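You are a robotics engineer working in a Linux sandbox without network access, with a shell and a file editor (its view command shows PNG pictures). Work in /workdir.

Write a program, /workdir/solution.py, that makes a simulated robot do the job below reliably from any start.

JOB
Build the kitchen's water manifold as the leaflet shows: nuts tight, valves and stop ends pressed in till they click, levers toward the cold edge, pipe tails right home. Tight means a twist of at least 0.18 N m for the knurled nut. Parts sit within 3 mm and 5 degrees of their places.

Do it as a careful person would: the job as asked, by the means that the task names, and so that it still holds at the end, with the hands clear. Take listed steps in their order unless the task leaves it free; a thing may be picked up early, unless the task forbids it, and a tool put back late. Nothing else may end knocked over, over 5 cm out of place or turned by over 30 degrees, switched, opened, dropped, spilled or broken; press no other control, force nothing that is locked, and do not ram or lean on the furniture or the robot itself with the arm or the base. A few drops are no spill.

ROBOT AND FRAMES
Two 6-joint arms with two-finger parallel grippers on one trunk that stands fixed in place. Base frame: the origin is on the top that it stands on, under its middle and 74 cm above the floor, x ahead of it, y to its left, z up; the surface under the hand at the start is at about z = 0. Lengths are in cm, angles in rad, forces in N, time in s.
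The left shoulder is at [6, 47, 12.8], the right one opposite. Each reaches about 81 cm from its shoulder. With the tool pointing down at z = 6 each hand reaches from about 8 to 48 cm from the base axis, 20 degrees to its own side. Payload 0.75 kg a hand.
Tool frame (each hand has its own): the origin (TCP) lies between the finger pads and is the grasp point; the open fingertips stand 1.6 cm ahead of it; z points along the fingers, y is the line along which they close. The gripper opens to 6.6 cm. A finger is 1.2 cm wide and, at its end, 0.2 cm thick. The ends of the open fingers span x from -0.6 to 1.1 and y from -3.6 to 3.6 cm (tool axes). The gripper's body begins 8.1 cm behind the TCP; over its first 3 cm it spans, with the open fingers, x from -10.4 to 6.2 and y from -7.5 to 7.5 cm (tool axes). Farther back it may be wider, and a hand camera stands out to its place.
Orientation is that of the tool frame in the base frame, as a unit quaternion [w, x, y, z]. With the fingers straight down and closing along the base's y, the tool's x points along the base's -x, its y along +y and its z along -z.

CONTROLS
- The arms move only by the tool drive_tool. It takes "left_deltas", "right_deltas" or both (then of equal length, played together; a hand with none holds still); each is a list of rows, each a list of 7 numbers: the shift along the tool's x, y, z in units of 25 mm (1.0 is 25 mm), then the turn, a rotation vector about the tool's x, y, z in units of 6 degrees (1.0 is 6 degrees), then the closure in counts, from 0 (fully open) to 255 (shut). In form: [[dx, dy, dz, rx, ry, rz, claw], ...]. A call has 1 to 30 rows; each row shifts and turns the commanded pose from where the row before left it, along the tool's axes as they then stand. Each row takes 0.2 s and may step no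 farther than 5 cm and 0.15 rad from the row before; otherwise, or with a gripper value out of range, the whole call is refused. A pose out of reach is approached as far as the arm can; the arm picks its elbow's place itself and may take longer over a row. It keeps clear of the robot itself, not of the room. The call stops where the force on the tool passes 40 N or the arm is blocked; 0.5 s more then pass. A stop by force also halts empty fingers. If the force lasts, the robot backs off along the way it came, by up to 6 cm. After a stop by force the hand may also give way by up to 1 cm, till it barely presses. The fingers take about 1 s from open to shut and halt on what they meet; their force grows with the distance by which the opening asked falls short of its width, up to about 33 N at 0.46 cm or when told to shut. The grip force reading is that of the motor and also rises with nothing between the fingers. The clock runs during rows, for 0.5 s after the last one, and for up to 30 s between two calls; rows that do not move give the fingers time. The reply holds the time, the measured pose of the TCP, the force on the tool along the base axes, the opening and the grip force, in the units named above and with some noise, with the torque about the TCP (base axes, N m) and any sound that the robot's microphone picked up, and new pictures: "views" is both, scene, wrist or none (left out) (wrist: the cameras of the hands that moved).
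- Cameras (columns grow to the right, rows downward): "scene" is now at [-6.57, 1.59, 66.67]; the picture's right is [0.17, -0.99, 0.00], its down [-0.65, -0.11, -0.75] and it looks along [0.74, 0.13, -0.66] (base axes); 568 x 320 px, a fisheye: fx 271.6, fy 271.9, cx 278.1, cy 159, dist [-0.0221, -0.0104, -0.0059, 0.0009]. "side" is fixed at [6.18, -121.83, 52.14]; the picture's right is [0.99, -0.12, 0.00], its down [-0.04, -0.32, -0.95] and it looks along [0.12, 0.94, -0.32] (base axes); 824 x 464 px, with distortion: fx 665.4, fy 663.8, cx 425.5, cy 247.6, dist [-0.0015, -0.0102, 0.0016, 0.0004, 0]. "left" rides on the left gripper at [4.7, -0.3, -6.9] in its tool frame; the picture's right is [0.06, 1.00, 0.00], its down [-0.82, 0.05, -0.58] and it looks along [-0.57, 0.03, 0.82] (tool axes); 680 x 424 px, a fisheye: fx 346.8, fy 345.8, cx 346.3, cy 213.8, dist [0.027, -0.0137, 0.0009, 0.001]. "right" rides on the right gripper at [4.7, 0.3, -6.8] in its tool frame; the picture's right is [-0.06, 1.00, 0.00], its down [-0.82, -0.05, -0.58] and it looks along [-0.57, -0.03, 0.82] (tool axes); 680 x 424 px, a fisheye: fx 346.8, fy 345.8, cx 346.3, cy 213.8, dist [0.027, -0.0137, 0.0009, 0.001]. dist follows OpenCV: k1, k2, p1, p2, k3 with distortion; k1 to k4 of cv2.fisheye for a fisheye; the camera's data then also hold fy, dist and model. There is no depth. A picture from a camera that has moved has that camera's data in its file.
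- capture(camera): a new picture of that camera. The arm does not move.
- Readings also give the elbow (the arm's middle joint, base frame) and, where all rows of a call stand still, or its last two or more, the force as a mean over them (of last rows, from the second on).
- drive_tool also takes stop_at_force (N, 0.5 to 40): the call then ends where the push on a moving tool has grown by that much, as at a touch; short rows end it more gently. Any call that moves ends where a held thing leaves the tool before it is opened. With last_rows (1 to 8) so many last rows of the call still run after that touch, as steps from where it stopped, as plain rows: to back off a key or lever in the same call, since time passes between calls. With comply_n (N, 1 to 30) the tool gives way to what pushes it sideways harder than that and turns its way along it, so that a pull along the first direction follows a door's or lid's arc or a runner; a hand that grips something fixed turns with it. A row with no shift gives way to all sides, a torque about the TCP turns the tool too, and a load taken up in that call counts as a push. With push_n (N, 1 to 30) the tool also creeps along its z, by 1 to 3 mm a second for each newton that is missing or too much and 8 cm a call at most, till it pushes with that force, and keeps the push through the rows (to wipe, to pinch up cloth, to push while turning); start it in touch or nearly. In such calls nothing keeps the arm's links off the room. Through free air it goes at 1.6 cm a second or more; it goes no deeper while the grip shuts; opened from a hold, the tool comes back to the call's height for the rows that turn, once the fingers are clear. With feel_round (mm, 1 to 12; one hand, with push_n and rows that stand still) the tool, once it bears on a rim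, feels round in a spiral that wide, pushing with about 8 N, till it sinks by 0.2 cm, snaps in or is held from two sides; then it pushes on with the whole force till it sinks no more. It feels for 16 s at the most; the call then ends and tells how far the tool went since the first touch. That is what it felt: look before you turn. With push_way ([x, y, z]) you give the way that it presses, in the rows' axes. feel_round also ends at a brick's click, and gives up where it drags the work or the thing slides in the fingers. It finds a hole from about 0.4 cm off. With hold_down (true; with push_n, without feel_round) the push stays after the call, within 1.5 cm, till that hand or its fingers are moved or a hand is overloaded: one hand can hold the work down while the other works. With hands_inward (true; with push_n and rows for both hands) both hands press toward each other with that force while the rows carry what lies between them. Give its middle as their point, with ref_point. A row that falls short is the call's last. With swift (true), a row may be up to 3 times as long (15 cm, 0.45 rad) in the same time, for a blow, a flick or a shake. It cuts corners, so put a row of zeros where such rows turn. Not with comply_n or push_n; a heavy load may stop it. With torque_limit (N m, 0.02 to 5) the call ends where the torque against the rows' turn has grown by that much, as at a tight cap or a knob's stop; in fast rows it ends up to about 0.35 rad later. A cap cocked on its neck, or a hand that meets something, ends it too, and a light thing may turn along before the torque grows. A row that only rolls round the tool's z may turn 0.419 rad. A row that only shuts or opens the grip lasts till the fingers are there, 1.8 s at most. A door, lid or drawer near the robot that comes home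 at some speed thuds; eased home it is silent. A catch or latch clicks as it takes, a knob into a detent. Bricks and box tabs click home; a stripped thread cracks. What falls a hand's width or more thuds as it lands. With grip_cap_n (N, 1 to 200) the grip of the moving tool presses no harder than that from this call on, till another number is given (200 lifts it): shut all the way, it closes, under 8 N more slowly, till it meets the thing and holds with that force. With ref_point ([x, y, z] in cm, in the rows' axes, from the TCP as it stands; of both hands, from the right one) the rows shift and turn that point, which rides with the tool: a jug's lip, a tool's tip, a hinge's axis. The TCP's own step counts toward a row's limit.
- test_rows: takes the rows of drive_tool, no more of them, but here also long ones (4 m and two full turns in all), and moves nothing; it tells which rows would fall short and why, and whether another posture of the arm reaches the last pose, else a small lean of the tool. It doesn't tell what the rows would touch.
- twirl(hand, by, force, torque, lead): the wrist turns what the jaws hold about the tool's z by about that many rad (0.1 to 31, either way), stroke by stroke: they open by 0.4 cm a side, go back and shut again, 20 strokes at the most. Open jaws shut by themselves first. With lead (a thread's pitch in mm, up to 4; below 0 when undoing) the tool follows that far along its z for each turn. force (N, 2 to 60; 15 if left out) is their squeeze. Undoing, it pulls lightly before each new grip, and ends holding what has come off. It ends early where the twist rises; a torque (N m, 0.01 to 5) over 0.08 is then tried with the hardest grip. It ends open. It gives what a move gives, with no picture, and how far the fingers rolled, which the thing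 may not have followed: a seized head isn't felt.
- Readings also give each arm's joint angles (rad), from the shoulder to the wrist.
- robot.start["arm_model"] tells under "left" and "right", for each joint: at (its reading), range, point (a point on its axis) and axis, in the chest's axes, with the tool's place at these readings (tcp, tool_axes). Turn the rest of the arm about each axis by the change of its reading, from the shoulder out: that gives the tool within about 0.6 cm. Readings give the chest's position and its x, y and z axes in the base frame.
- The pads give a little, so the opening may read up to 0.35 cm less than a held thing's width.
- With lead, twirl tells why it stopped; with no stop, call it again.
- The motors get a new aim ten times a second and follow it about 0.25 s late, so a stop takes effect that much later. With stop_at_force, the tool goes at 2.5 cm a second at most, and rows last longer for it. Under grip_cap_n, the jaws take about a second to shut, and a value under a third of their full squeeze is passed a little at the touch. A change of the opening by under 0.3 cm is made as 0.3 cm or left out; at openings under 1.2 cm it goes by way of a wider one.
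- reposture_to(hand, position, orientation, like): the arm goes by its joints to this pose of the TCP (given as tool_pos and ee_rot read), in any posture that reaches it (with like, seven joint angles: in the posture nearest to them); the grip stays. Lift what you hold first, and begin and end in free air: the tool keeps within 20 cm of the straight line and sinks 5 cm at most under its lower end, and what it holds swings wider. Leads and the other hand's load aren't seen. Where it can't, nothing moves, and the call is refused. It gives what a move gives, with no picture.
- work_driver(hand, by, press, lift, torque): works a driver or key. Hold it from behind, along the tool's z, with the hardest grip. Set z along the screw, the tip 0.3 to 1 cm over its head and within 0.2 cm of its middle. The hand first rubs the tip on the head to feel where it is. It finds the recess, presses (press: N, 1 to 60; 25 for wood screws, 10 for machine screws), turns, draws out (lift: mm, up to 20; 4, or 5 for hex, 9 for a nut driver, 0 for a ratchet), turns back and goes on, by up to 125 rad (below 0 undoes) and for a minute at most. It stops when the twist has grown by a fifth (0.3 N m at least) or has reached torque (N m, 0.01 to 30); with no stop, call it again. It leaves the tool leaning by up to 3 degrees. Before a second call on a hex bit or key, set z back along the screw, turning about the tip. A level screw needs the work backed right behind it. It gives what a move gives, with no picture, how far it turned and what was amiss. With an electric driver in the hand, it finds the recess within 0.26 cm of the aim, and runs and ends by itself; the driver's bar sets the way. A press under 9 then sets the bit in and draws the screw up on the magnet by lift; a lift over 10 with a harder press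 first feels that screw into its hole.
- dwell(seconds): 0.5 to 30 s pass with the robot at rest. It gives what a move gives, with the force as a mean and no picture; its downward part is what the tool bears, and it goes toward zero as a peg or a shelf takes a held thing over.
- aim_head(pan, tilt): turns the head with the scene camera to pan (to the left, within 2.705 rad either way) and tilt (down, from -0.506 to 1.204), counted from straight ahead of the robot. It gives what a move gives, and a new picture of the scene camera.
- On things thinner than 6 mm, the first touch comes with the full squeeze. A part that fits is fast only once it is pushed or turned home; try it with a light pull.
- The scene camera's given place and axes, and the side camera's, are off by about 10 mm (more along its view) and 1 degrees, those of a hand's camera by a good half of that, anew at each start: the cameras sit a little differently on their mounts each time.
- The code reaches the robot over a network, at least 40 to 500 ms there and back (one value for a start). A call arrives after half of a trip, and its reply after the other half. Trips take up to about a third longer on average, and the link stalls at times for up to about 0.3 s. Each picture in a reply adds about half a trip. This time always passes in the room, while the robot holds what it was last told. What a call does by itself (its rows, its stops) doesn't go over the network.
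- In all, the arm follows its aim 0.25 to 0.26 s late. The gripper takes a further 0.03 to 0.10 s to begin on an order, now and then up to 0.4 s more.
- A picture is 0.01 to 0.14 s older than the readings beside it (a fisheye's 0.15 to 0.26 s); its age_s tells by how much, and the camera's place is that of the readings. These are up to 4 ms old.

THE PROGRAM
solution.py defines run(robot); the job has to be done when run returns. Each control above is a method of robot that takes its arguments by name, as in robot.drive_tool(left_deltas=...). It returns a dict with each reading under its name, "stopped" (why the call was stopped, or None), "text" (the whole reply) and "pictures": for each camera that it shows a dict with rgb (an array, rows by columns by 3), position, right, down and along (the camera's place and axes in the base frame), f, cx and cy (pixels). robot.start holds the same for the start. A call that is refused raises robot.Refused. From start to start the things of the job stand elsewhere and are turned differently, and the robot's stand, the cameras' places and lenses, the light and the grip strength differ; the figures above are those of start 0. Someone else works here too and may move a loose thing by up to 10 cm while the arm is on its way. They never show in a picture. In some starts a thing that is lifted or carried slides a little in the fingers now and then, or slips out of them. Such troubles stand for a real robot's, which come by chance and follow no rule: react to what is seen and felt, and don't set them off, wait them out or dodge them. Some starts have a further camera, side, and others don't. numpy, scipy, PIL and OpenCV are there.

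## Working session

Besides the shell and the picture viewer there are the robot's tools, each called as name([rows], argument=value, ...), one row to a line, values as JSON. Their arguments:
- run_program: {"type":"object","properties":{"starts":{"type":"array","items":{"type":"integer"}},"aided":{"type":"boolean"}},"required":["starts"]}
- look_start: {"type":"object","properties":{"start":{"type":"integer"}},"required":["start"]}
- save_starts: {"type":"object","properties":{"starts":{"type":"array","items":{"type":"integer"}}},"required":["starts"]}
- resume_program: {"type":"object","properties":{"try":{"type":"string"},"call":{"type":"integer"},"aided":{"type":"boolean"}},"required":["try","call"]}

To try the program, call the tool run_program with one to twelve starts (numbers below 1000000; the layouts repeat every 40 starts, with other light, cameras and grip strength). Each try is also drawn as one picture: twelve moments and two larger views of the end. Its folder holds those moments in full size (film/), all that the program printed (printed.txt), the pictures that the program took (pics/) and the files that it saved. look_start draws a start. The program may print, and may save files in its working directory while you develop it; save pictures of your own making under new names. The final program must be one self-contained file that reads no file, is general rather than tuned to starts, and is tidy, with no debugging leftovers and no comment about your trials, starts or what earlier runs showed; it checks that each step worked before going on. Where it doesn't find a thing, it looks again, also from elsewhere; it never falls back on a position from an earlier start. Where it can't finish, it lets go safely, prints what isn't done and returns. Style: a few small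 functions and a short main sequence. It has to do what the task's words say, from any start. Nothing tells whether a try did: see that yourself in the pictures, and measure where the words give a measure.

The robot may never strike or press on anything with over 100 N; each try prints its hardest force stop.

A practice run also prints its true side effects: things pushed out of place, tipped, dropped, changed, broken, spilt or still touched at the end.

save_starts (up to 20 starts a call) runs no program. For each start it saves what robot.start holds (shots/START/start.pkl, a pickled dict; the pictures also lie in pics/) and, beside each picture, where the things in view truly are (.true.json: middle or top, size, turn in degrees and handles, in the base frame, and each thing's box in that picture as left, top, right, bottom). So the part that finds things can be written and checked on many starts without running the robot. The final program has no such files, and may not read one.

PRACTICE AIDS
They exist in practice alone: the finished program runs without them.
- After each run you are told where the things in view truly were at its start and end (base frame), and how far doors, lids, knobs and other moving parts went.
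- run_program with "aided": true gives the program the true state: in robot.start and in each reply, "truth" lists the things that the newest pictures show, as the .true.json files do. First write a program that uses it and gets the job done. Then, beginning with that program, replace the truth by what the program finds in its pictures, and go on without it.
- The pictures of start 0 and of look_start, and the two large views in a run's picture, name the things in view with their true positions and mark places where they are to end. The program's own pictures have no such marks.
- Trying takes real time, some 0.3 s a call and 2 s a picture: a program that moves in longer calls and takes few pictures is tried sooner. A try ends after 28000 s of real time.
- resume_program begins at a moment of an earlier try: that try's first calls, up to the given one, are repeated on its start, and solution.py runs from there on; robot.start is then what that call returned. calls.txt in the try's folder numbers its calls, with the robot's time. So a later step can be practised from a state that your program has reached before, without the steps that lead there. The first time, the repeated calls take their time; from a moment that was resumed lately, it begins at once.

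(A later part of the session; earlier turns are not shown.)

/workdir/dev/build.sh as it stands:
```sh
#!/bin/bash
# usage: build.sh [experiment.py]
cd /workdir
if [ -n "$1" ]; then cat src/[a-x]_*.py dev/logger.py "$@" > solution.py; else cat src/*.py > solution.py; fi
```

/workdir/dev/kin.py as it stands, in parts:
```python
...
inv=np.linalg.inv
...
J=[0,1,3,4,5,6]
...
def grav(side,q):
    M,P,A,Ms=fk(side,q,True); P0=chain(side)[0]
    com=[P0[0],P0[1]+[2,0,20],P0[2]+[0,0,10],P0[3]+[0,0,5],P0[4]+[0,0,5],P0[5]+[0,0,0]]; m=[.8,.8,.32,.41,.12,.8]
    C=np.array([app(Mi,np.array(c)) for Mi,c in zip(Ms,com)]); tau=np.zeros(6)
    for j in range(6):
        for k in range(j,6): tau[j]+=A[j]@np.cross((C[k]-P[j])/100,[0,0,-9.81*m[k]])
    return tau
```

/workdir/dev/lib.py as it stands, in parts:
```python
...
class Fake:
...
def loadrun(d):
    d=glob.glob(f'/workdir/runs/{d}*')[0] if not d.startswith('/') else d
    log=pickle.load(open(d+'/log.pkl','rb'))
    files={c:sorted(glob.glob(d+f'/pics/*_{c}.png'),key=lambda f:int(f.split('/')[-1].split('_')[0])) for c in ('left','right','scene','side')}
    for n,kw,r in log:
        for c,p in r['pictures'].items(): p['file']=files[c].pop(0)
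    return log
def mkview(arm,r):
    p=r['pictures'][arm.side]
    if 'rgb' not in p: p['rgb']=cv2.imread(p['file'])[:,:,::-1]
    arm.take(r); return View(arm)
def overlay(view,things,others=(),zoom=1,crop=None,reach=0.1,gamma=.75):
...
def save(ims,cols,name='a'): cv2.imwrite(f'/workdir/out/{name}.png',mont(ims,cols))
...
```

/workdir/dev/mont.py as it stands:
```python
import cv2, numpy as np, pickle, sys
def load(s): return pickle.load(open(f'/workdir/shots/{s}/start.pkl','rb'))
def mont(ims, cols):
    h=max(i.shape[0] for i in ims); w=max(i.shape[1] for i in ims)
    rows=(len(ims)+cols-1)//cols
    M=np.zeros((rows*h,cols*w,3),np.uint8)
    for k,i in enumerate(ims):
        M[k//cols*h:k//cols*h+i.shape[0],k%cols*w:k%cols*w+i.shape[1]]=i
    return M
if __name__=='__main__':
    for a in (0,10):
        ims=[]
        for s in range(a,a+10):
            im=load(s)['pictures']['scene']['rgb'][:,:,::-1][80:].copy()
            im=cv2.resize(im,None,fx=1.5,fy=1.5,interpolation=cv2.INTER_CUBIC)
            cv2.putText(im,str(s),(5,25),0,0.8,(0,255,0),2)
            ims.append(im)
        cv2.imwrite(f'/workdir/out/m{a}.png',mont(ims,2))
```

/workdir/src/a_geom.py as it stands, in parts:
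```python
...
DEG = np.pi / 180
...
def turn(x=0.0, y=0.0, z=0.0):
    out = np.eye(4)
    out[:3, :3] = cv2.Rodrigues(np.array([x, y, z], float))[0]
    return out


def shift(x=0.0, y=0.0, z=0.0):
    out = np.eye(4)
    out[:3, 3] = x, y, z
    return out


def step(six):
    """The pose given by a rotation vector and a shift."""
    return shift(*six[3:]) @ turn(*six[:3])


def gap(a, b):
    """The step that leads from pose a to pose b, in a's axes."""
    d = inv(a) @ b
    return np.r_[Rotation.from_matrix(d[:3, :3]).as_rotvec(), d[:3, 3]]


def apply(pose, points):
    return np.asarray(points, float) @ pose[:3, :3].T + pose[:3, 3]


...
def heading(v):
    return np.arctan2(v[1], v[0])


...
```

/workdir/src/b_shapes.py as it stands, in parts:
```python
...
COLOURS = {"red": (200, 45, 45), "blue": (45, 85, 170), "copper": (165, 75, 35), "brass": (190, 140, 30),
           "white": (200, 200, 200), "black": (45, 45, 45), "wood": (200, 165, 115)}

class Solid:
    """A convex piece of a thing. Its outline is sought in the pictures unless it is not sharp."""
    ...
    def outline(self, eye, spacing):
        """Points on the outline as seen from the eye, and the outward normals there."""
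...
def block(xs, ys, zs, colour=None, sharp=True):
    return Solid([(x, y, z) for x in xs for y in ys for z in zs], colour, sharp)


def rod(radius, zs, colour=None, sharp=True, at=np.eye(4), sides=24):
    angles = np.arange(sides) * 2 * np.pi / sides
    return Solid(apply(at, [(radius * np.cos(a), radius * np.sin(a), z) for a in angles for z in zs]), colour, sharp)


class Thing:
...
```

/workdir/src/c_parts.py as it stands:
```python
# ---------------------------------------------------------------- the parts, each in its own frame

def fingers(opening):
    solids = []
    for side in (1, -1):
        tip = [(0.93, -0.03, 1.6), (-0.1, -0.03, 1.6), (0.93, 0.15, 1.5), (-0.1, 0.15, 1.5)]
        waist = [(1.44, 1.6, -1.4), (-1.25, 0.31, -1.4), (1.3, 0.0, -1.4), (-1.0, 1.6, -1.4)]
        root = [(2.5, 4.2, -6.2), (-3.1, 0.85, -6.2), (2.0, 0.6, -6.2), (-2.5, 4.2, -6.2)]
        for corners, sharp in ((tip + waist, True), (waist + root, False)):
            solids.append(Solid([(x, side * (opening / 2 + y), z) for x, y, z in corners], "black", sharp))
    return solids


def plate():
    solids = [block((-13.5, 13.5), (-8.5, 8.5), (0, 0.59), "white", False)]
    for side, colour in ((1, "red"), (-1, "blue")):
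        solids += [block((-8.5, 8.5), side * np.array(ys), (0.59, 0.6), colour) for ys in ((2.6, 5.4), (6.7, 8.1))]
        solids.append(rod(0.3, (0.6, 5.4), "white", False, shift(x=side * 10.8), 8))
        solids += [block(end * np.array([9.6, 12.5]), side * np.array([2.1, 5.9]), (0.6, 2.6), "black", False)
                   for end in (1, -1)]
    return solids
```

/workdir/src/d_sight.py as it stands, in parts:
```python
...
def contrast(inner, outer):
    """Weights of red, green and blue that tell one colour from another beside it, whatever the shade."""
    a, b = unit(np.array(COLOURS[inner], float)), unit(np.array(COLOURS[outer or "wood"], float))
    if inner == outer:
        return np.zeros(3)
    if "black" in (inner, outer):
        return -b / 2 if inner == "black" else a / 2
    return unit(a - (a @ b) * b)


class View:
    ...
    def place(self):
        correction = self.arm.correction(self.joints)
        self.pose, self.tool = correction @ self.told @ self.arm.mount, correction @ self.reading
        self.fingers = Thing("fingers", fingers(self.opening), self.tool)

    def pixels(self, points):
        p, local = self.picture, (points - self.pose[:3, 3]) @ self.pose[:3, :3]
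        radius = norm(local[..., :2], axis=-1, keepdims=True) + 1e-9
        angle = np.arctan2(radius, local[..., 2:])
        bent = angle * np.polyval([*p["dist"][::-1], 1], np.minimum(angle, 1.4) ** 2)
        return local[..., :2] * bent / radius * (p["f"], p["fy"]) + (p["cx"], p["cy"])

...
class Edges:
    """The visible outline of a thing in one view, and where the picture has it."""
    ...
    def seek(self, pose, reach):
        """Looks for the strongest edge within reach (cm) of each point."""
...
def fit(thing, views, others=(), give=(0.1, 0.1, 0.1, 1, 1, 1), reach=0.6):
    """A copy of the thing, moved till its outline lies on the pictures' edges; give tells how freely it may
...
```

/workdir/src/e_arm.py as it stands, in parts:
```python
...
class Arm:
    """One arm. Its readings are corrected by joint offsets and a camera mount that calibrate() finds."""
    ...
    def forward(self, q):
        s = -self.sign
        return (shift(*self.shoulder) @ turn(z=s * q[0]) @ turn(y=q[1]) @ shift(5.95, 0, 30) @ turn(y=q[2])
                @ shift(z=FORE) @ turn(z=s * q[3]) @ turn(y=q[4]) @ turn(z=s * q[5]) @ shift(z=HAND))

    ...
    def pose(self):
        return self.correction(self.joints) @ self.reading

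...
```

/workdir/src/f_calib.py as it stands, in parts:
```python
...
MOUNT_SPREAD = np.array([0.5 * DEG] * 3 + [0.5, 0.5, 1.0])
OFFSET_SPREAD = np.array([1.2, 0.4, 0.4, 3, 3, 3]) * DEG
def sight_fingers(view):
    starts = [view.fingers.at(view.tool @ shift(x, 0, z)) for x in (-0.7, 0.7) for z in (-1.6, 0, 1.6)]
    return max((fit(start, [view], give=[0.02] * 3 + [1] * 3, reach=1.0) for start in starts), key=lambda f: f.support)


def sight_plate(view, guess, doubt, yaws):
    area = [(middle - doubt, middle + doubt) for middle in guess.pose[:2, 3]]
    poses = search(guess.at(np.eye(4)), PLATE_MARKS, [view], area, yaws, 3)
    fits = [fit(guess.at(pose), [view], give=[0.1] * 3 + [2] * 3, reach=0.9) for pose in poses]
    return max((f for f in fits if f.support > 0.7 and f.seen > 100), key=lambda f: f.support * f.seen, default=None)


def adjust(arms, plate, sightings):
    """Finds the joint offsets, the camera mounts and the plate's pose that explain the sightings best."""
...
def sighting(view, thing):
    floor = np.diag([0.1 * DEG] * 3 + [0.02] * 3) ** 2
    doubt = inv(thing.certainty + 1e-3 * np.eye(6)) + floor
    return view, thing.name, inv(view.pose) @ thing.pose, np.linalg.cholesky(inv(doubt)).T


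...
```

```bash
cd /workdir/dev; cat >> lib.py <<'E'
def runviews(d,first=0):
    log=loadrun(d); st=log[0][2]; arms={s:Arm(Fake(st),s) for s in ('left','right')}
    cal=pickle.load(open(glob.glob(f'/workdir/runs/{d}*')[0]+'/cal.pkl','rb'))
    for s,a in arms.items(): a.offsets,a.mount=cal[s]
    V=[]
    for i,(n,kw,r) in enumerate(log):
        for s in r['pictures']:
            if s in arms and i>first and n!='capture': v=mkview(arms[s],r); v.call=i; V.append(v)
    return V,cal,log
def ortho(v,pose,xr,yr,res=.02,gamma=.7,grid=1):
    X=np.stack(np.meshgrid(np.arange(xr[0],xr[1],res),np.arange(yr[1],yr[0],-res),[0.]),-1)[:,:,0]
    o=cv2.remap(v.rgb,v.pixels(apply(pose,X)).astype(np.float32),None,cv2.INTER_CUBIC); o=(255*np.clip(o/255,0,1)**gamma).astype(np.uint8)[:,:,::-1].copy()
    for x in np.arange(np.ceil(xr[0]),xr[1],grid):
        u=int((x-xr[0])/res); cv2.putText(o,'%g'%x,(u-4,12),0,.35,(0,255,0))
        for y in np.arange(np.ceil(yr[0]),yr[1],grid): cv2.circle(o,(u,int((yr[1]-y)/res)),1,(0,255,0),-1)
    for y in np.arange(np.ceil(yr[0]),yr[1],grid): cv2.putText(o,'%g'%y,(0,int((yr[1]-y)/res)+3),0,.35,(0,255,0))
    return o
E
python3 -c "
from lib import *
V,cal,log=runviews('010',28)
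print([(v.arm.side[0],v.call) for v in V])
save([cv2.resize(v.rgb[:330,60:620,::-1].astype(np.uint8),None,fx=.6,fy=.6,interpolation=cv2.INTER_AREA) for v in V],5)
"
```

```text
[('l', 29), ('l', 30), ('l', 31), ('l', 32), ('l', 33), ('l', 34), ('l', 35), ('l', 37), ('l', 38), ('l', 39), ('l', 40), ('l', 41), ('r', 43), ('r', 44), ('r', 45), ('r', 46), ('r', 47), ('r', 48), ('r', 49), ('r', 50), ('r', 51), ('r', 52), ('r', 53), ('r', 55), ('r', 56)]
```

View /workdir/out/a.png

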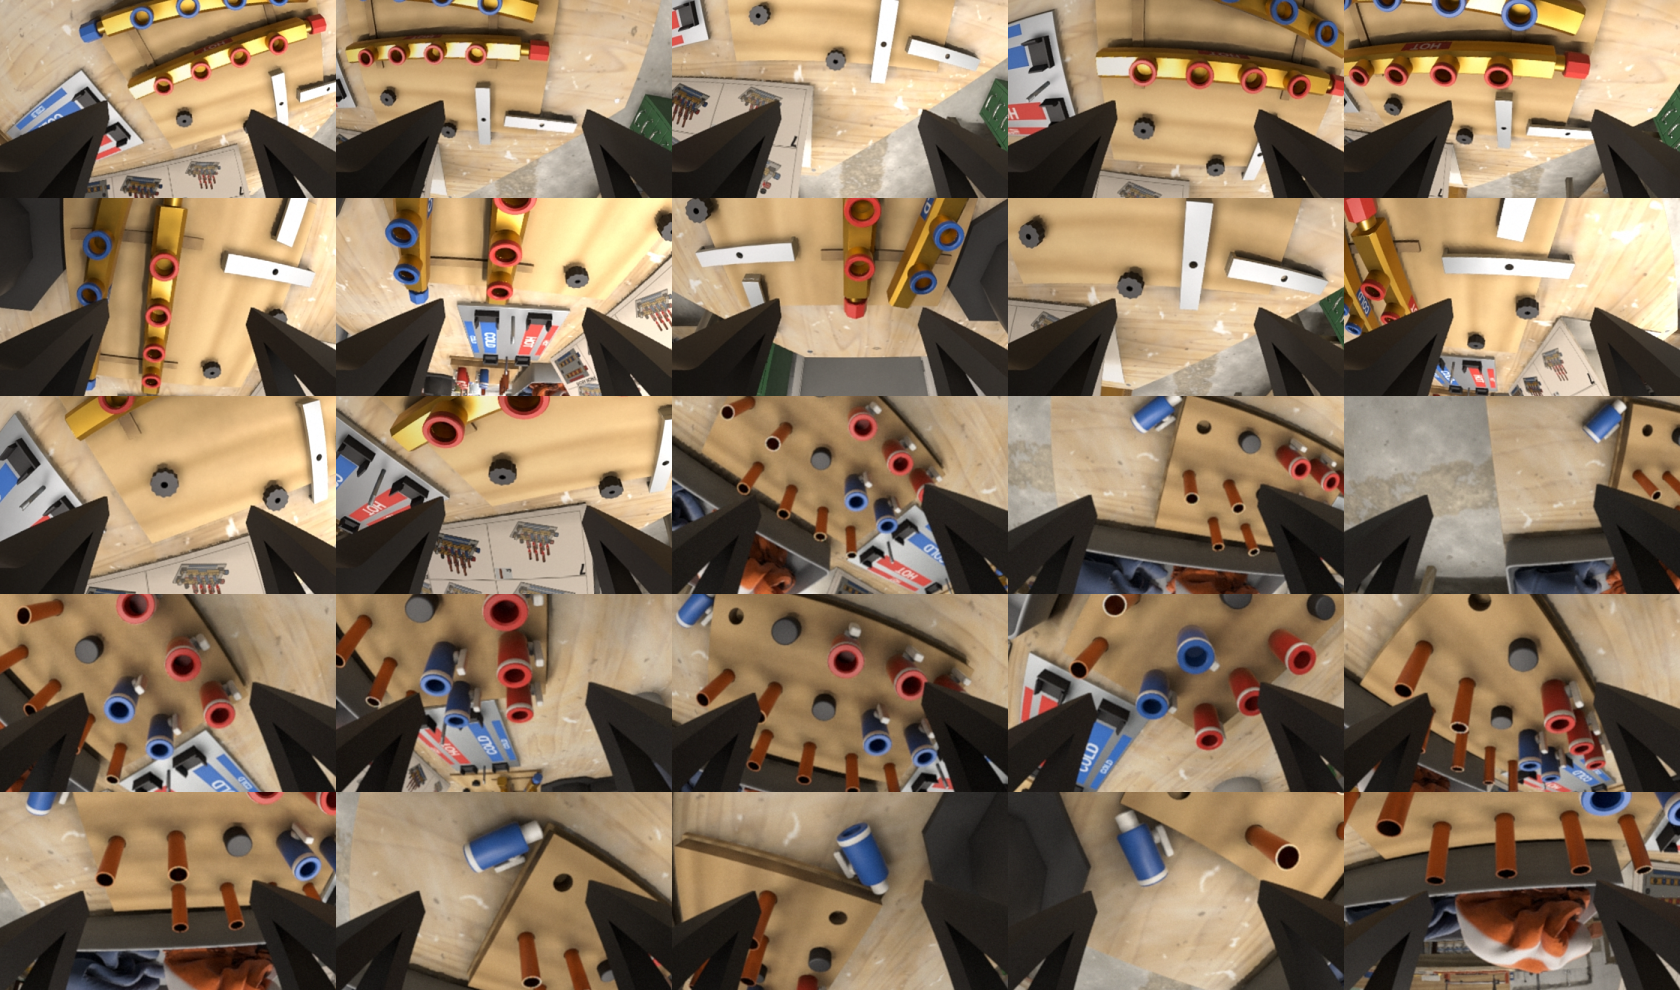

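```bash
cd /workdir/dev; python3 -c "
from lib import *
V,cal,log=runviews('010',28); W={v.call:v for v in V}
def side(v,c,xr,yr,res=.015):
    d=v.pose[:3,3]-np.r_[c,0]; return ortho(v,shift(*c,0)@turn(z=heading(d)+np.pi/2)@turn(x=np.pi/2),xr,yr,res)
ims=[ortho(W[52],shift(19.9,-38.4,1.15)@turn(z=-41*DEG),(-4,4),(-3,3),.018),ortho(W[55],shift(19.9,-38.4,1.15)@turn(z=-41*DEG),(-4,4),(-3,3),.018),
 ortho(W[40],shift(34,31,2.4),(-4,4),(-3,3),.018), side(W[41],(34,31),(-4,4),(-2,4),.018),
 ortho(W[50],shift(20.1,-27.9,4.2),(-4,4),(-3,3),.018), ortho(W[49],shift(26.5,-17.1,7.2),(-4,4),(-3,3),.018),
 ortho(W[38],shift(39.1,46,1.8),(-8,8),(-6,6),.036),ortho(W[39],shift(39.1,46,0)@turn(x=np.pi/2),(-8,8),(-6,6),.036),ortho(W[35],shift(20.2,38.4,0)@turn(z=79*DEG+np.pi/2)@turn(x=np.pi/2)@shift(z=-0),(-8,8),(-3,9),.036),
 ortho(W[33],shift(27.5,47,5.5)@turn(z=-np.pi/2),(-8,8),(-6,6),.036),ortho(W[33],shift(27.5,47,0)@turn(z=-np.pi/2)@turn(x=np.pi/2),(-8,8),(-3,9),.036),ortho(W[34],shift(27.5,42,3.4)@turn(z=-np.pi/2),(-8,8),(-6,6),.036)]
save(ims,4)
"
```

```text
(no output)
```

View /workdir/out/a.png

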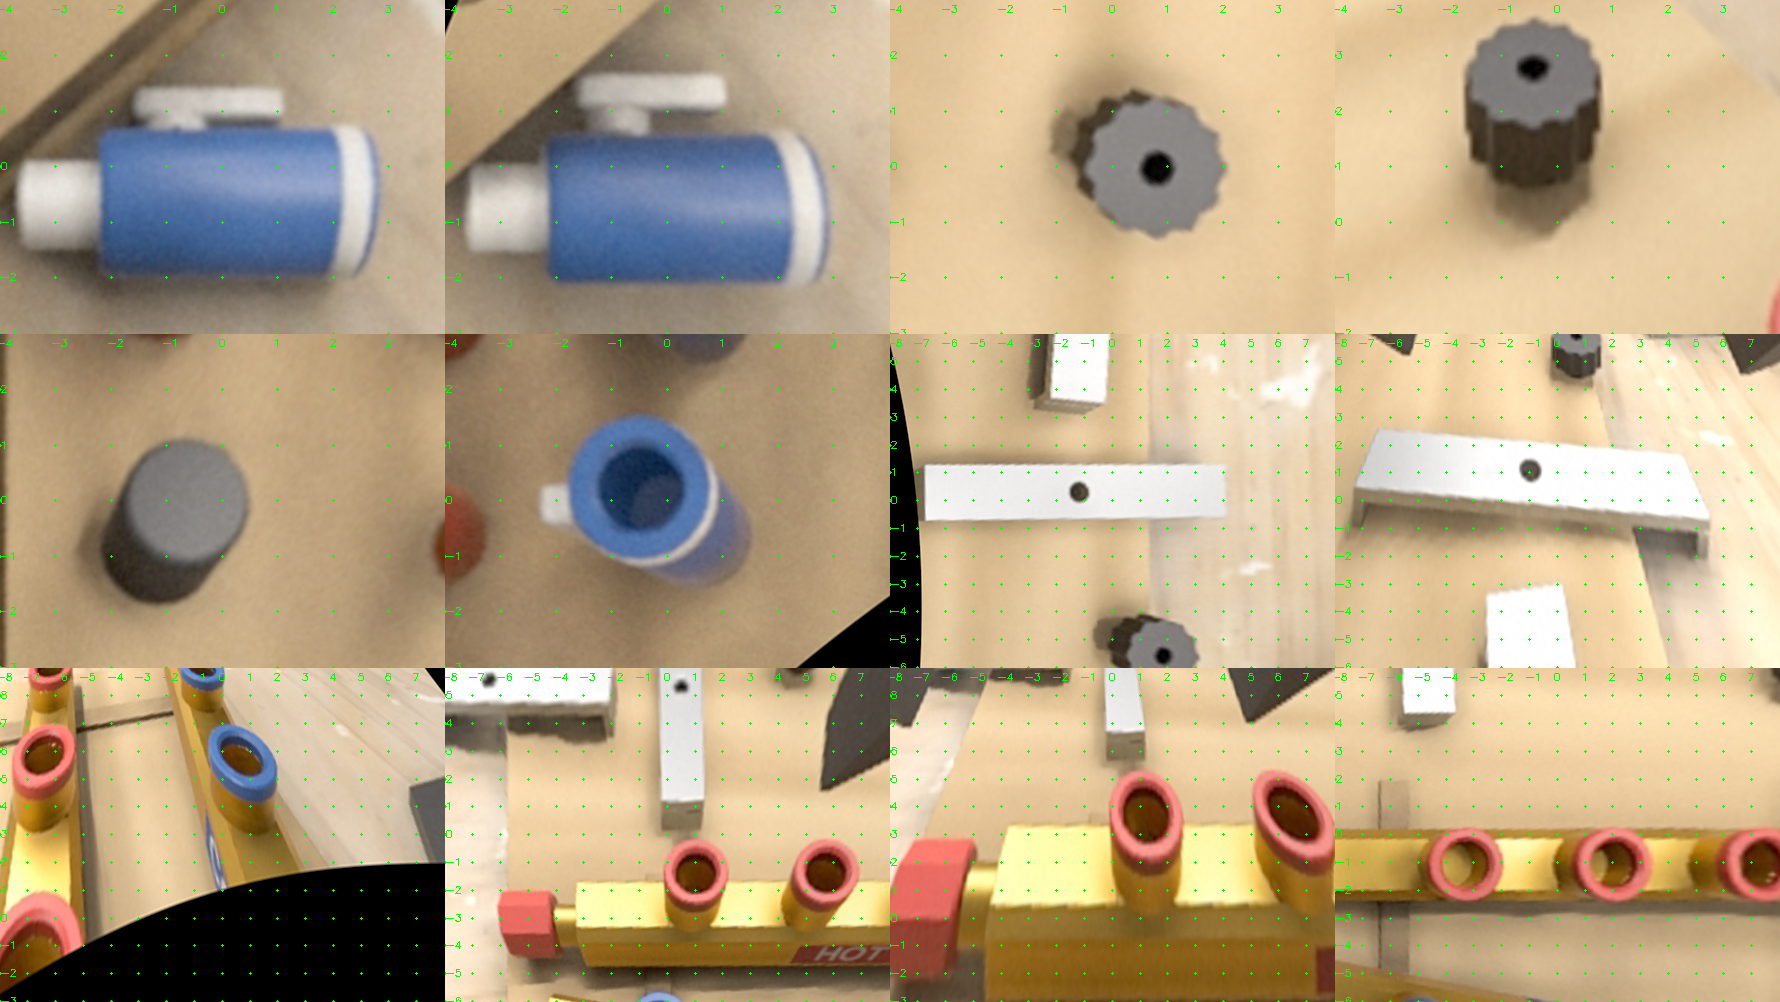

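```bash
cd /workdir/dev; cat > dims.py <<'E'
from lib import *
from scipy.optimize import least_squares
V,cal,log=runviews('010',28); W={v.call:v for v in V}
def dims(model,p0,inst,free,sig=.15):
    """inst: list of (pose, views, give, extra)"""
    p=dict(p0); poses=[i[0] for i in inst]
    for it in range(3):
        obs=[]
        for k,(P,vs,give,ex) in enumerate(inst):
            t=fit(Thing('x',model(p,ex),poses[k]),vs,give=give,reach=.9 if it==0 else .3); poses[k]=t.pose
            for v in vs:
                e=Edges(v,t,[]); e.seek(t.pose,.25 if it==0 else .12)
                for j,s in enumerate(t.solids):
                    m=(e.owners==s)&e.found
                    if m.any(): obs.append((k,v,j,e.targets[m]))
        def res(x):
            q=dict(p); q.update(zip(free,x)); S=[model(q,i[3]) for i in inst]; R=[(x[:len(free)]-[p0[f] for f in free])/sig]
            T=[P@step(d) for P,d in zip(poses,x[len(free):].reshape(-1,6))]; R.append((x[len(free):].reshape(-1,6)/[i[2] for i in inst]).ravel())
            for k,v,j,tg in obs:
                c=v.pixels(apply(T[k],S[k][j].outline(apply(inv(T[k]),v.pose[:3,3]),1.5/347)[0])).astype(np.float32)
                R.append([cv2.pointPolygonTest(c,(float(a),float(b)),True) for a,b in tg])
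            return np.concatenate(R)
        x=np.r_[[p[f] for f in free],np.zeros(6*len(inst))]
        for _ in range(2):
            r=res(x); J=np.array([(res(x+h*e)-r)/h for e,h in zip(np.eye(len(x)),[.02]*len(free)+[.004,.004,.004,.02,.02,.02]*len(inst))]).T; w=1/(1+(r/.7)**2); w[:len(x)]=1
            x=x-np.linalg.solve(J.T@(J*w[:,None]),J.T@(r*w))
        p.update(zip(free,x)); poses=[P@step(d) for P,d in zip(poses,x[len(free):].reshape(-1,6))]
    print({k:round(float(v),2) for k,v in p.items()},'med %.2f'%np.median(abs(r)))
    T=[fit(Thing('x',model(p,i[3]),P),i[1],give=i[2],reach=.2) for P,i in zip(poses,inst)]
    for t in T: print('  ',t.pose[:3,3],t.pose[:3,2],'yaw %.1f'%(heading(t.pose[:,0])/DEG),'sup %.2f'%t.support)
    return T
def vs(*c): return [W[k] for k in c]
UP=(.03,.03,.2,1,1,.5); ims=[]
def valve(p,c):
    return [rod(p['rs'],(0,p['z1']),'white'),rod(p['rb'],(p['z1'],p['z2']),c),rod(p['rc'],(p['z2'],p['z3']),'white'),rod(p['rb'],(p['z3'],6),c),
      block((-p['lw'],p['lw']),(-p['l1'],-p['l0']),(p['lz0'],p['lz1']),'white'),rod(.4,(1.2,p['l0']),'white',False,shift(z=2.9)@turn(x=np.pi/2),8)]
T=dims(valve,dict(rs=.75,z1=1.5,z2=5.3,z3=5.75,rb=1.25,rc=1.3,lw=.35,l0=1.9,l1=2.4,lz0=2.1,lz1=4.7),
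 [(shift(19.6,-38.9,1.2)@turn(z=-41*DEG)@turn(y=np.pi/2)@turn(z=np.pi)@shift(z=-3.2),vs(52,53,55),(.1,.1,.3,1,1,1),'blue'),(shift(19.5,-17.1,1.2)@turn(z=-np.pi/2),vs(46,47,48,49),UP,'red'),(shift(25.9,-17.1,1.2)@turn(z=-np.pi/2),vs(46,47,48,49,50),UP,'blue')],'rs z1 z2 z3 rb rc lw l0 l1 lz0 lz1'.split())
ims+=[overlay(W[53],T[:1],zoom=3,crop=(400,330)),overlay(W[47],T[1:2],zoom=3,crop=(400,330)),overlay(W[46],T[2:],zoom=3,crop=(400,330))]
T=dims(lambda p,c:[rod(p['r'],(p['z'],3),'black')],dict(r=1.1,z=1.4),[(shift(19.5,-27.9,1.2),vs(46,48,50,53),UP,0),(shift(25.9,-22.5,1.2),vs(46,48,50,51),UP,0)],['r','z'])
ims+=[overlay(W[50],T[:1],zoom=3,crop=(400,330))]
T=dims(lambda p,c:[rod(p['r'],(p['z'],7),'copper')],dict(r=.75,z=1.7),[(shift(25.9,-27.9,.8),vs(48,50,51,53),UP,0),(shift(32.3,-22.5,.8),vs(46,48,50,56),UP,0)],['r','z'])
ims+=[overlay(W[51],T[:1],zoom=3,crop=(400,330))]
T=dims(lambda p,c:[rod(p['r'],(p['z'],p['h']),'black'),rod(p['b'],(0,p['z']),'black')],dict(r=1.15,z=.5,h=1.6,b=.7),[(shift(34.6,31.1,.8),vs(32,35,38,40,41),(.01,.01,.1,1,1,.02),0),(shift(39.5,39.8,.8),vs(32,38,39,40,41),(.01,.01,.1,1,1,.02),0)],['r','z','h','b'])
ims+=[overlay(W[41],T[:1],zoom=3,crop=(400,330))]
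def clamp(p,c): return [block((-p['x'],p['x']),(-p['y'],p['y']),(-p['t'],0),'white'),rod(p['h'],(0,.01),'black')]
T=dims(clamp,dict(x=5.8,y=1,t=.3,h=.35),[(shift(38.4,46.2,1.8)@turn(y=4*DEG),vs(31,34,37,38,39),(.1,.1,.1,1,1,1),0),(shift(38.8,55.2,1.8)@turn(z=84*DEG)@turn(y=4*DEG),vs(30,31,33,38),(.1,.1,.1,1,1,1),0)],['x','y','t','h'])
ims+=[overlay(W[39],T[:1],zoom=2,crop=(400,330))]
def mani(p,c):
    s=[Solid([(x,a*y,p['H']/2+b*z) for x in (p['x0'],p['x1']) for a in (1,-1) for b in (1,-1) for y,z in ((p['w'],p['H']/2-p['c']),(p['w']-p['c'],p['H']/2))],'brass')]
    for k in (-1.5,-.5,.5,1.5): s+=[rod(p['r'],(p['z'],4.3),c,at=shift(k*p['p'])),rod(p['n'],(p['H'],p['z']),'brass',False,shift(k*p['p']),12)]
    return s+[rod(p['cr'],(p['c0'],p['c1']),c,at=shift(z=p['H']/2)@turn(y=np.pi/2)@turn(z=30*DEG),sides=6)]
T=dims(mani,dict(x0=-12,x1=12,w=1.3,H=2.6,c=.5,r=1.25,z=3.85,p=4.8,n=1.05,cr=1.3,c0=-15,c1=-13),[(shift(26.8,38.9,1.2)@turn(z=-np.pi/2),vs(29,30,32,33,34,35,37),(.02,.02,.1,1,1,1),'red'),(shift(19.7,40.1,1.2)@turn(z=79*DEG),vs(29,33,34,35,37),(.02,.02,.1,1,1,1),'blue')],'x0 x1 w H c r z p cr c0 c1'.split())
ims+=[overlay(W[35],T,zoom=2,crop=(400,330))]
save([mont(ims,4),overlay(W[33],T,zoom=2.35)[:450]],1) if 0 else cv2.imwrite('/workdir/out/a.png',np.vstack([mont(ims,4),overlay(W[33],T,zoom=1600/680)[:450]]))
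E
time python3 dims.py
```

```text
{'rs': 0.75, 'z1': 1.48, 'z2': 5.39, 'z3': 5.85, 'rb': 1.28, 'rc': 1.34, 'lw': 0.36, 'l0': 1.79, 'l1': 2.34, 'lz0': 2.13, 'lz1': 4.76} med 0.43
   [ 16.7  -36.56   1.22] [ 0.76 -0.65  0.01] yaw 50.8 sup 0.69
   [ 19.58 -16.86   1.  ] [-0.01 -0.    1.  ] yaw -88.9 sup 0.79
   [ 26.02 -16.89   1.02] [-0.01  0.    1.  ] yaw -89.0 sup 0.63
{'r': 1.19, 'z': 1.49} med 0.25
   [ 19.53 -27.73   0.93] [ 0.   -0.01  1.  ] yaw -10.2 sup 0.71
   [ 25.97 -22.32   0.91] [0.01 0.01 1.  ] yaw 17.2 sup 0.96
{'r': 0.72, 'z': 1.68} med 0.57
   [ 25.99 -27.75   0.54] [-0.    0.01  1.  ] yaw -21.2 sup 0.81
   [ 32.32 -22.33   0.75] [0.03 0.02 1.  ] yaw -17.5 sup 0.77
{'r': 1.24, 'z': 0.35, 'h': 1.41, 'b': 0.7} med 0.67
   [34.87 30.95  0.73] [-0.01 -0.    1.  ] yaw -6.7 sup 0.72
   [40.77 40.55  0.8 ] [-0.01 -0.01  1.  ] yaw 5.4 sup 0.58
{'x': 5.76, 'y': 0.99, 't': 0.11, 'h': 0.35} med 0.37
   [38.1  46.34  1.54] [ 0.08 -0.05  1.  ] yaw 0.6 sup 0.80
   [38.42 55.34  1.49] [0.06 0.07 1.  ] yaw 84.2 sup 0.94
{'x0': -11.94, 'x1': 11.99, 'w': 1.29, 'H': 2.65, 'c': 0.41, 'r': 1.18, 'z': 3.81, 'p': 4.8, 'n': 1.05, 'cr': 1.3, 'c0': -15.19, 'c1': -13.11} med 0.65
   [26.48 38.75  0.95] [-0. -0.  1.] yaw -89.6 sup 0.62
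   [19.44 40.23  0.92] [ 0.01 -0.    1.  ] yaw 79.5 sup 0.67
real	0m17.221s
user	0m18.376s
sys	0m0.082s
```

View /workdir/out/a.png

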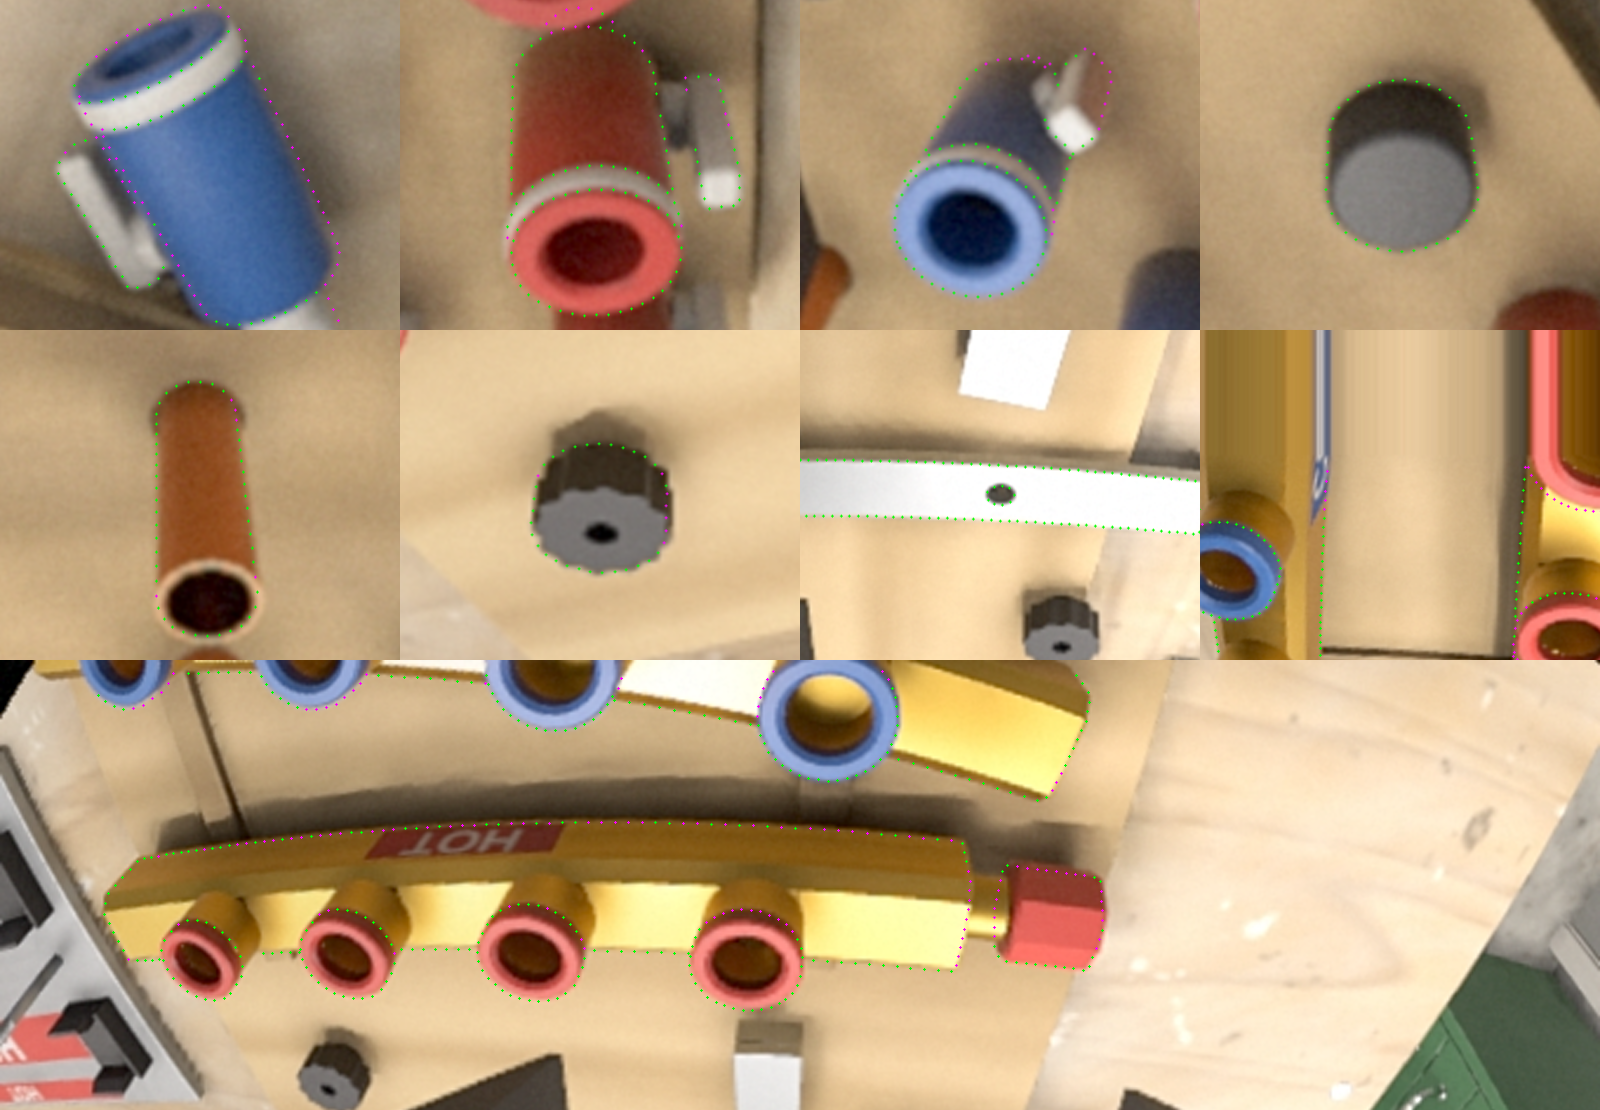

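```bash
cd /workdir/dev; cat > t3.py <<'E'
from lib import *
import kin, os
from scipy.optimize import least_squares
D={}
if not os.path.exists('../out/sight.pkl'):
  for run in ('008_start4','008_start7','010_start0'):
    log=loadrun(run); st=log[0][2]; arms={s:Arm(Fake(st),s) for s in ('left','right')}
    P=Thing('plate',plate(),shift(28,4)); S=[]; F=[]; VV=[]
    for s,a in arms.items():
        v=mkview(a,st); F.append(sighting(v,sight_fingers(v)))
    adjust(list(arms.values()),P,F)
    for n,kw,r in log[1:(29 if run[2]=='0' else None)]:
        for s in r['pictures']:
            v=mkview(arms[s],r); VV.append(v)
            f=sight_plate(v,P,15,np.arange(0,360,6)*DEG) if not S else sight_plate(v,P,7,heading(P.pose[:,0])+np.arange(-8,9,4)*DEG)
            if f is None: continue
            if not S: P.pose=f.pose
            S.append(sighting(v,f))
    adjust(list(arms.values()),P,F+S); S=[]
    for v in VV:
        v.place(); f=fit(P,[v],give=[.1]*3+[2]*3)
        if f.support>.8: S.append(sighting(v,f))
    D[run]=(P.pose,[(v.arm.side,v.joints,v.reading,v.told,n,seen,root) for v,n,seen,root in F+S],{s:np.r_[a.offsets,gap(np.eye(4),a.mount)] for s,a in arms.items()})
  pickle.dump(D,open('../out/sight.pkl','wb'))
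D=pickle.load(open('../out/sight.pkl','rb')); st=load(0)
for run,(P,S,X) in D.items():
  for side in X:
    a=Arm(Fake(st),side); O=[s for s in S if s[0]==side]; G=[kin.grav(side,s[1]) for s in O]; out=[]
    def res(x,mode):
        R=[]; PL=P@step(np.r_[0,0,x[12:15],x[15]*('z' in mode)])
        for (s,q,rd,told,n,seen,root),g in zip(O,G):
            dq=x[:6]+('g' in mode)*x[16:22]*g+('k' in mode)*x[22:28]*q+('s' in mode)*(x[22:28]*np.sin(q)+x[28:34]*np.cos(q))+('b' in mode)*x[28:34]*np.tanh(g/.05)
            seen=seen.copy()
            if 'f' in mode and n!='fingers': seen[2,3]*=1+x[34]
            R.append(root@gap(told@step(x[6:12])@seen,rd if n=='fingers' else a.forward(q)@inv(a.forward(q+dq))@PL))
        return np.concatenate(R)
    sig=np.r_[OFFSET_SPREAD,MOUNT_SPREAD,.02,.5,.5,.3,[.01]*6,[.01]*12,.02]
    for mode in ('','z','f','g','k','s','b','gz','gf','gs'):
        x=np.r_[X[side],np.zeros(23)]
        for _ in range(2):
            r=res(x,mode); J=np.array([(res(x+1e-4*e,mode)-r)/1e-4 for e in np.eye(35)]).T
            x=x-np.linalg.solve(J.T@J+np.diag(sig**-2.),J.T@r+x/sig**2)
        out.append('%s:%.0f'%(mode,(res(x,mode)**2).sum()+((x/sig)**2).sum())+(' (%.2f)'%x[15] if 'z' in mode else ' (%.3f)'%x[34] if 'f' in mode else ' '+str((x[16:22]/DEG).round(2)) if mode=='g' else ''))
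    print(run,side,len(O)*6,*out)
E
time python3 t3.py
```

```text
008_start4 left 150 :138 z:111 (0.27) f:126 (-0.003) g:122 [ 0.   -0.01 -0.09  0.23  0.19  0.  ] k:116 s:106 b:136 gz:105 (0.25) gf:112 (-0.003) gs:101
008_start4 right 150 :98 z:81 (0.20) f:98 (0.000) g:83 [ 0.    0.   -0.03  0.26  0.11  0.  ] k:78 s:70 b:94 gz:73 (0.18) gf:83 (0.001) gs:69
008_start7 left 150 :295 z:225 (0.31) f:268 (0.005) g:183 [0.   0.06 0.06 0.56 0.24 0.  ] k:172 s:155 b:276 gz:164 (0.22) gf:166 (0.005) gs:136
008_start7 right 150 :118 z:105 (0.23) f:118 (-0.000) g:83 [ 0.   -0.   -0.08  0.35  0.33  0.  ] k:91 s:80 b:106 gz:80 (0.12) gf:83 (0.000) gs:70
010_start0 left 78 :95 z:81 (0.21) f:94 (0.001) g:86 [ 0.   -0.02  0.01 -0.07  0.08  0.  ] k:83 s:70 b:92 gz:78 (0.19) gf:85 (0.002) gs:65
010_start0 right 78 :218 z:169 (0.51) f:218 (0.000) g:196 [0.   0.   0.08 0.27 0.12 0.  ] k:187 s:175 b:193 gz:156 (0.51) gf:185 (0.006) gs:165
real	1m13.460s
user	1m12.139s
sys	0m1.294s
```

```bash
cd /workdir
python3 - <<'E'
s=open('src/c_parts.py').read()
s=s[:s.index("def plate")]+'''PORTS, ROW, STUD, FLOOR = (-7.2, -2.4, 2.4, 7.2), 4.0, 10.8, 1.2


def plate():
    solids = [block((-13.5, 13.5), (-8.5, 8.5), (0, 0.8), "white", False)]
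    for side, colour in ((1, "red"), (-1, "blue")):
        solids += [block((-8.5, 8.5), side * np.array(ys), (0.8, 0.82), colour) for ys in ((2.6, 5.4), (6.7, 8.1))]
        solids.append(rod(0.3, (0.8, 5.4), "white", False, shift(x=side * STUD), 8))
        for xs in np.array([9.6, 12.5]), -np.array([9.6, 12.5]):
            solids += [block(xs, side * (ROW + np.array(ys)), (0.8, top), "black", False)
                       for ys, top in (((-2, -1.35), 2.8), ((-1.35, 1.35), FLOOR), ((1.35, 2), 2.8))]
    return solids


def manifold(colour):
    section = [(a * y, 1.3 + b * z) for a in (1, -1) for b in (1, -1) for y, z in ((1.3, 0.87), (0.87, 1.3))]
    along = shift(z=1.3) @ turn(y=np.pi / 2) @ turn(z=np.pi / 6)
    solids = [Solid([(x, y, z) for x in (-12, 12) for y, z in section], "brass"),
              rod(0.75, (-13.2, -12), "brass", False, along, 8), rod(1.3, (-15.25, -13.2), colour, True, along, 6)]
    for x in PORTS:
        solids += [rod(1.18, (3.85, 4.3), colour, True, shift(x)), rod(1.05, (2.6, 3.85), "brass", False, shift(x), 12)]
    return solids


def clamp():
    return [block((-5.8, 5.8), (-1, 1), (1.38, 1.4), "white"), rod(0.35, (1.4, 1.41), "hole"),
            block((-5.8, 5.8), (-1, 1), (0.9, 1.38)),
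            block((-5.8, -5.4), (-1, 1), (0, 0.9)), block((5.4, 5.8), (-1, 1), (0, 0.9))]


def nut():
    return [rod(1.22, (0.5, 1.6), "black"), rod(0.7, (0, 0.5), "black"), rod(0.28, (1.6, 1.61), "hole")]


def valve(colour):
    return [rod(0.75, (0, 1.5), "white"), rod(1.27, (1.5, 5.4), colour), rod(1.32, (5.4, 5.85), "white"),
            rod(1.27, (5.85, 6), colour), block((-0.35, 0.35), (-2.35, -1.8), (2.15, 4.75), "white"),
            block((-0.35, 0.35), (-1.8, -1.2), (2.5, 3.3), "white", False)]


def stop_end():
    return [rod(1.19, (1.5, 3), "black"), rod(0.75, (0, 1.5), "black")]


def pipe():
    return [rod(0.74, (0, 7), "copper"), rod(0.6, (7, 7.01), "hole"), rod(0.6, (-0.01, 0), "hole")]


'''
open('src/c_parts.py','w').write(s)
s=open('src/f_calib.py').read().replace("0.595","0.81"); open('src/f_calib.py','w').write(s)
s=open('src/b_shapes.py').read().replace('"wood": (200, 165, 115)}','"hole": (5, 5, 5), "wood": (200, 165, 115)}'); open('src/b_shapes.py','w').write(s)
s=open('src/d_sight.py').read().replace('''    if "black" in (inner, outer):
        return -b / 2 if inner == "black" else a / 2
''','''    if inner in ("black", "hole"):
        return -b / 2
    if outer in ("black", "hole"):
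        return a / 2
'''); open('src/d_sight.py','w').write(s)
E
cd dev; cat > recal.py <<'E'
from lib import *
run=sys.argv[1]; V,cal,log=runviews(run); V=V[:24]; arms=[V[0].arm,V[-1].arm]; P=Thing('plate',plate(),cal['plate'])
S=[sighting(v,sight_fingers(v)) for v in V[:2]+V[12:14]]+[sighting(v,fit(P,[v],give=[.1]*3+[2]*3)) for v in V]
m=adjust(arms,P,S); print(np.median(abs(m)),P.pose[:3,3])
pickle.dump({a.side:(a.offsets,a.mount) for a in arms}|{'plate':P.pose},open(glob.glob(f'/workdir/runs/{run}*')[0]+'/cal.pkl','wb'))
E
python3 recal.py 010; python3 dims.py; python3 -c "
from lib import *
V,cal,log=runviews('010'); W={v.call:v for v in V}; P=cal['plate']
YZ=turn(z=np.pi/2)@turn(x=np.pi/2); XZ=turn(x=np.pi/2)
ims=[ortho(W[44],shift(z=2.5),(13,45),(-44,-14),.07,grid=2),ortho(W[43],shift(z=2.5),(13,45),(-34,-4),.07,grid=2),ortho(W[56],shift(38.5)@YZ,(-40,-8),(-4,26),.07,grid=2),ortho(W[51],shift(38.5)@YZ,(-40,-8),(-4,26),.07,grid=2)]
ims+=[ortho(W[35],P@shift(-11)@YZ,(-8,8),(-3,12),.035),ortho(W[35],P@shift(-12.4)@YZ,(-8,8),(-3,12),.035),ortho(W[3],P@shift(z=1.2),(-15,1),(-7.5,7.5),.035),ortho(W[4],P@shift(z=2.8),(-1,15),(-7.5,7.5),.035)]
save(ims,4)
"
```

```text
0.805780029454269 [30.57  7.75  0.  ]
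{'rs': 0.75, 'z1': 1.48, 'z2': 5.39, 'z3': 5.85, 'rb': 1.28, 'rc': 1.34, 'lw': 0.36, 'l0': 1.79, 'l1': 2.34, 'lz0': 2.13, 'lz1': 4.76} med 0.42
   [ 16.72 -36.54   1.3 ] [ 0.76 -0.65  0.01] yaw 50.7 sup 0.70
   [ 19.59 -16.84   1.13] [-0.01 -0.    1.  ] yaw -88.8 sup 0.79
   [ 26.03 -16.87   1.16] [-0.01  0.    1.  ] yaw -89.1 sup 0.62
{'r': 1.19, 'z': 1.49} med 0.24
   [ 19.54 -27.72   1.03] [ 0.   -0.01  1.  ] yaw -10.8 sup 0.71
   [ 25.98 -22.31   1.03] [0.   0.01 1.  ] yaw 16.9 sup 0.96
{'r': 0.72, 'z': 1.67} med 0.54
   [ 26.02 -27.74   0.63] [-0.    0.01  1.  ] yaw 16.0 sup 0.79
   [ 32.34 -22.32   0.89] [0.03 0.01 1.  ] yaw -16.9 sup 0.78
{'r': 1.22, 'z': 0.42, 'h': 1.5, 'b': 0.7} med 0.60
   [34.9  30.92  0.8 ] [-0.01  0.01  1.  ] yaw 0.2 sup 0.67
   [40.14 40.53  0.77] [0.01 0.   1.  ] yaw -3.8 sup 0.36
{'x': 5.77, 'y': 0.99, 't': 0.09, 'h': 0.36} med 0.36
   [38.12 46.35  1.69] [ 0.07 -0.04  1.  ] yaw 0.6 sup 0.82
   [38.45 55.37  1.62] [0.04 0.07 1.  ] yaw 84.3 sup 0.93
{'x0': -11.95, 'x1': 12.01, 'w': 1.29, 'H': 2.65, 'c': 0.42, 'r': 1.19, 'z': 3.82, 'p': 4.79, 'n': 1.05, 'cr': 1.29, 'c0': -15.2, 'c1': -13.12} med 0.64
   [26.5  38.75  1.09] [-0.01 -0.    1.  ] yaw -89.7 sup 0.61
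   [19.46 40.23  1.04] [ 0.01 -0.    1.  ] yaw 79.5 sup 0.68
```

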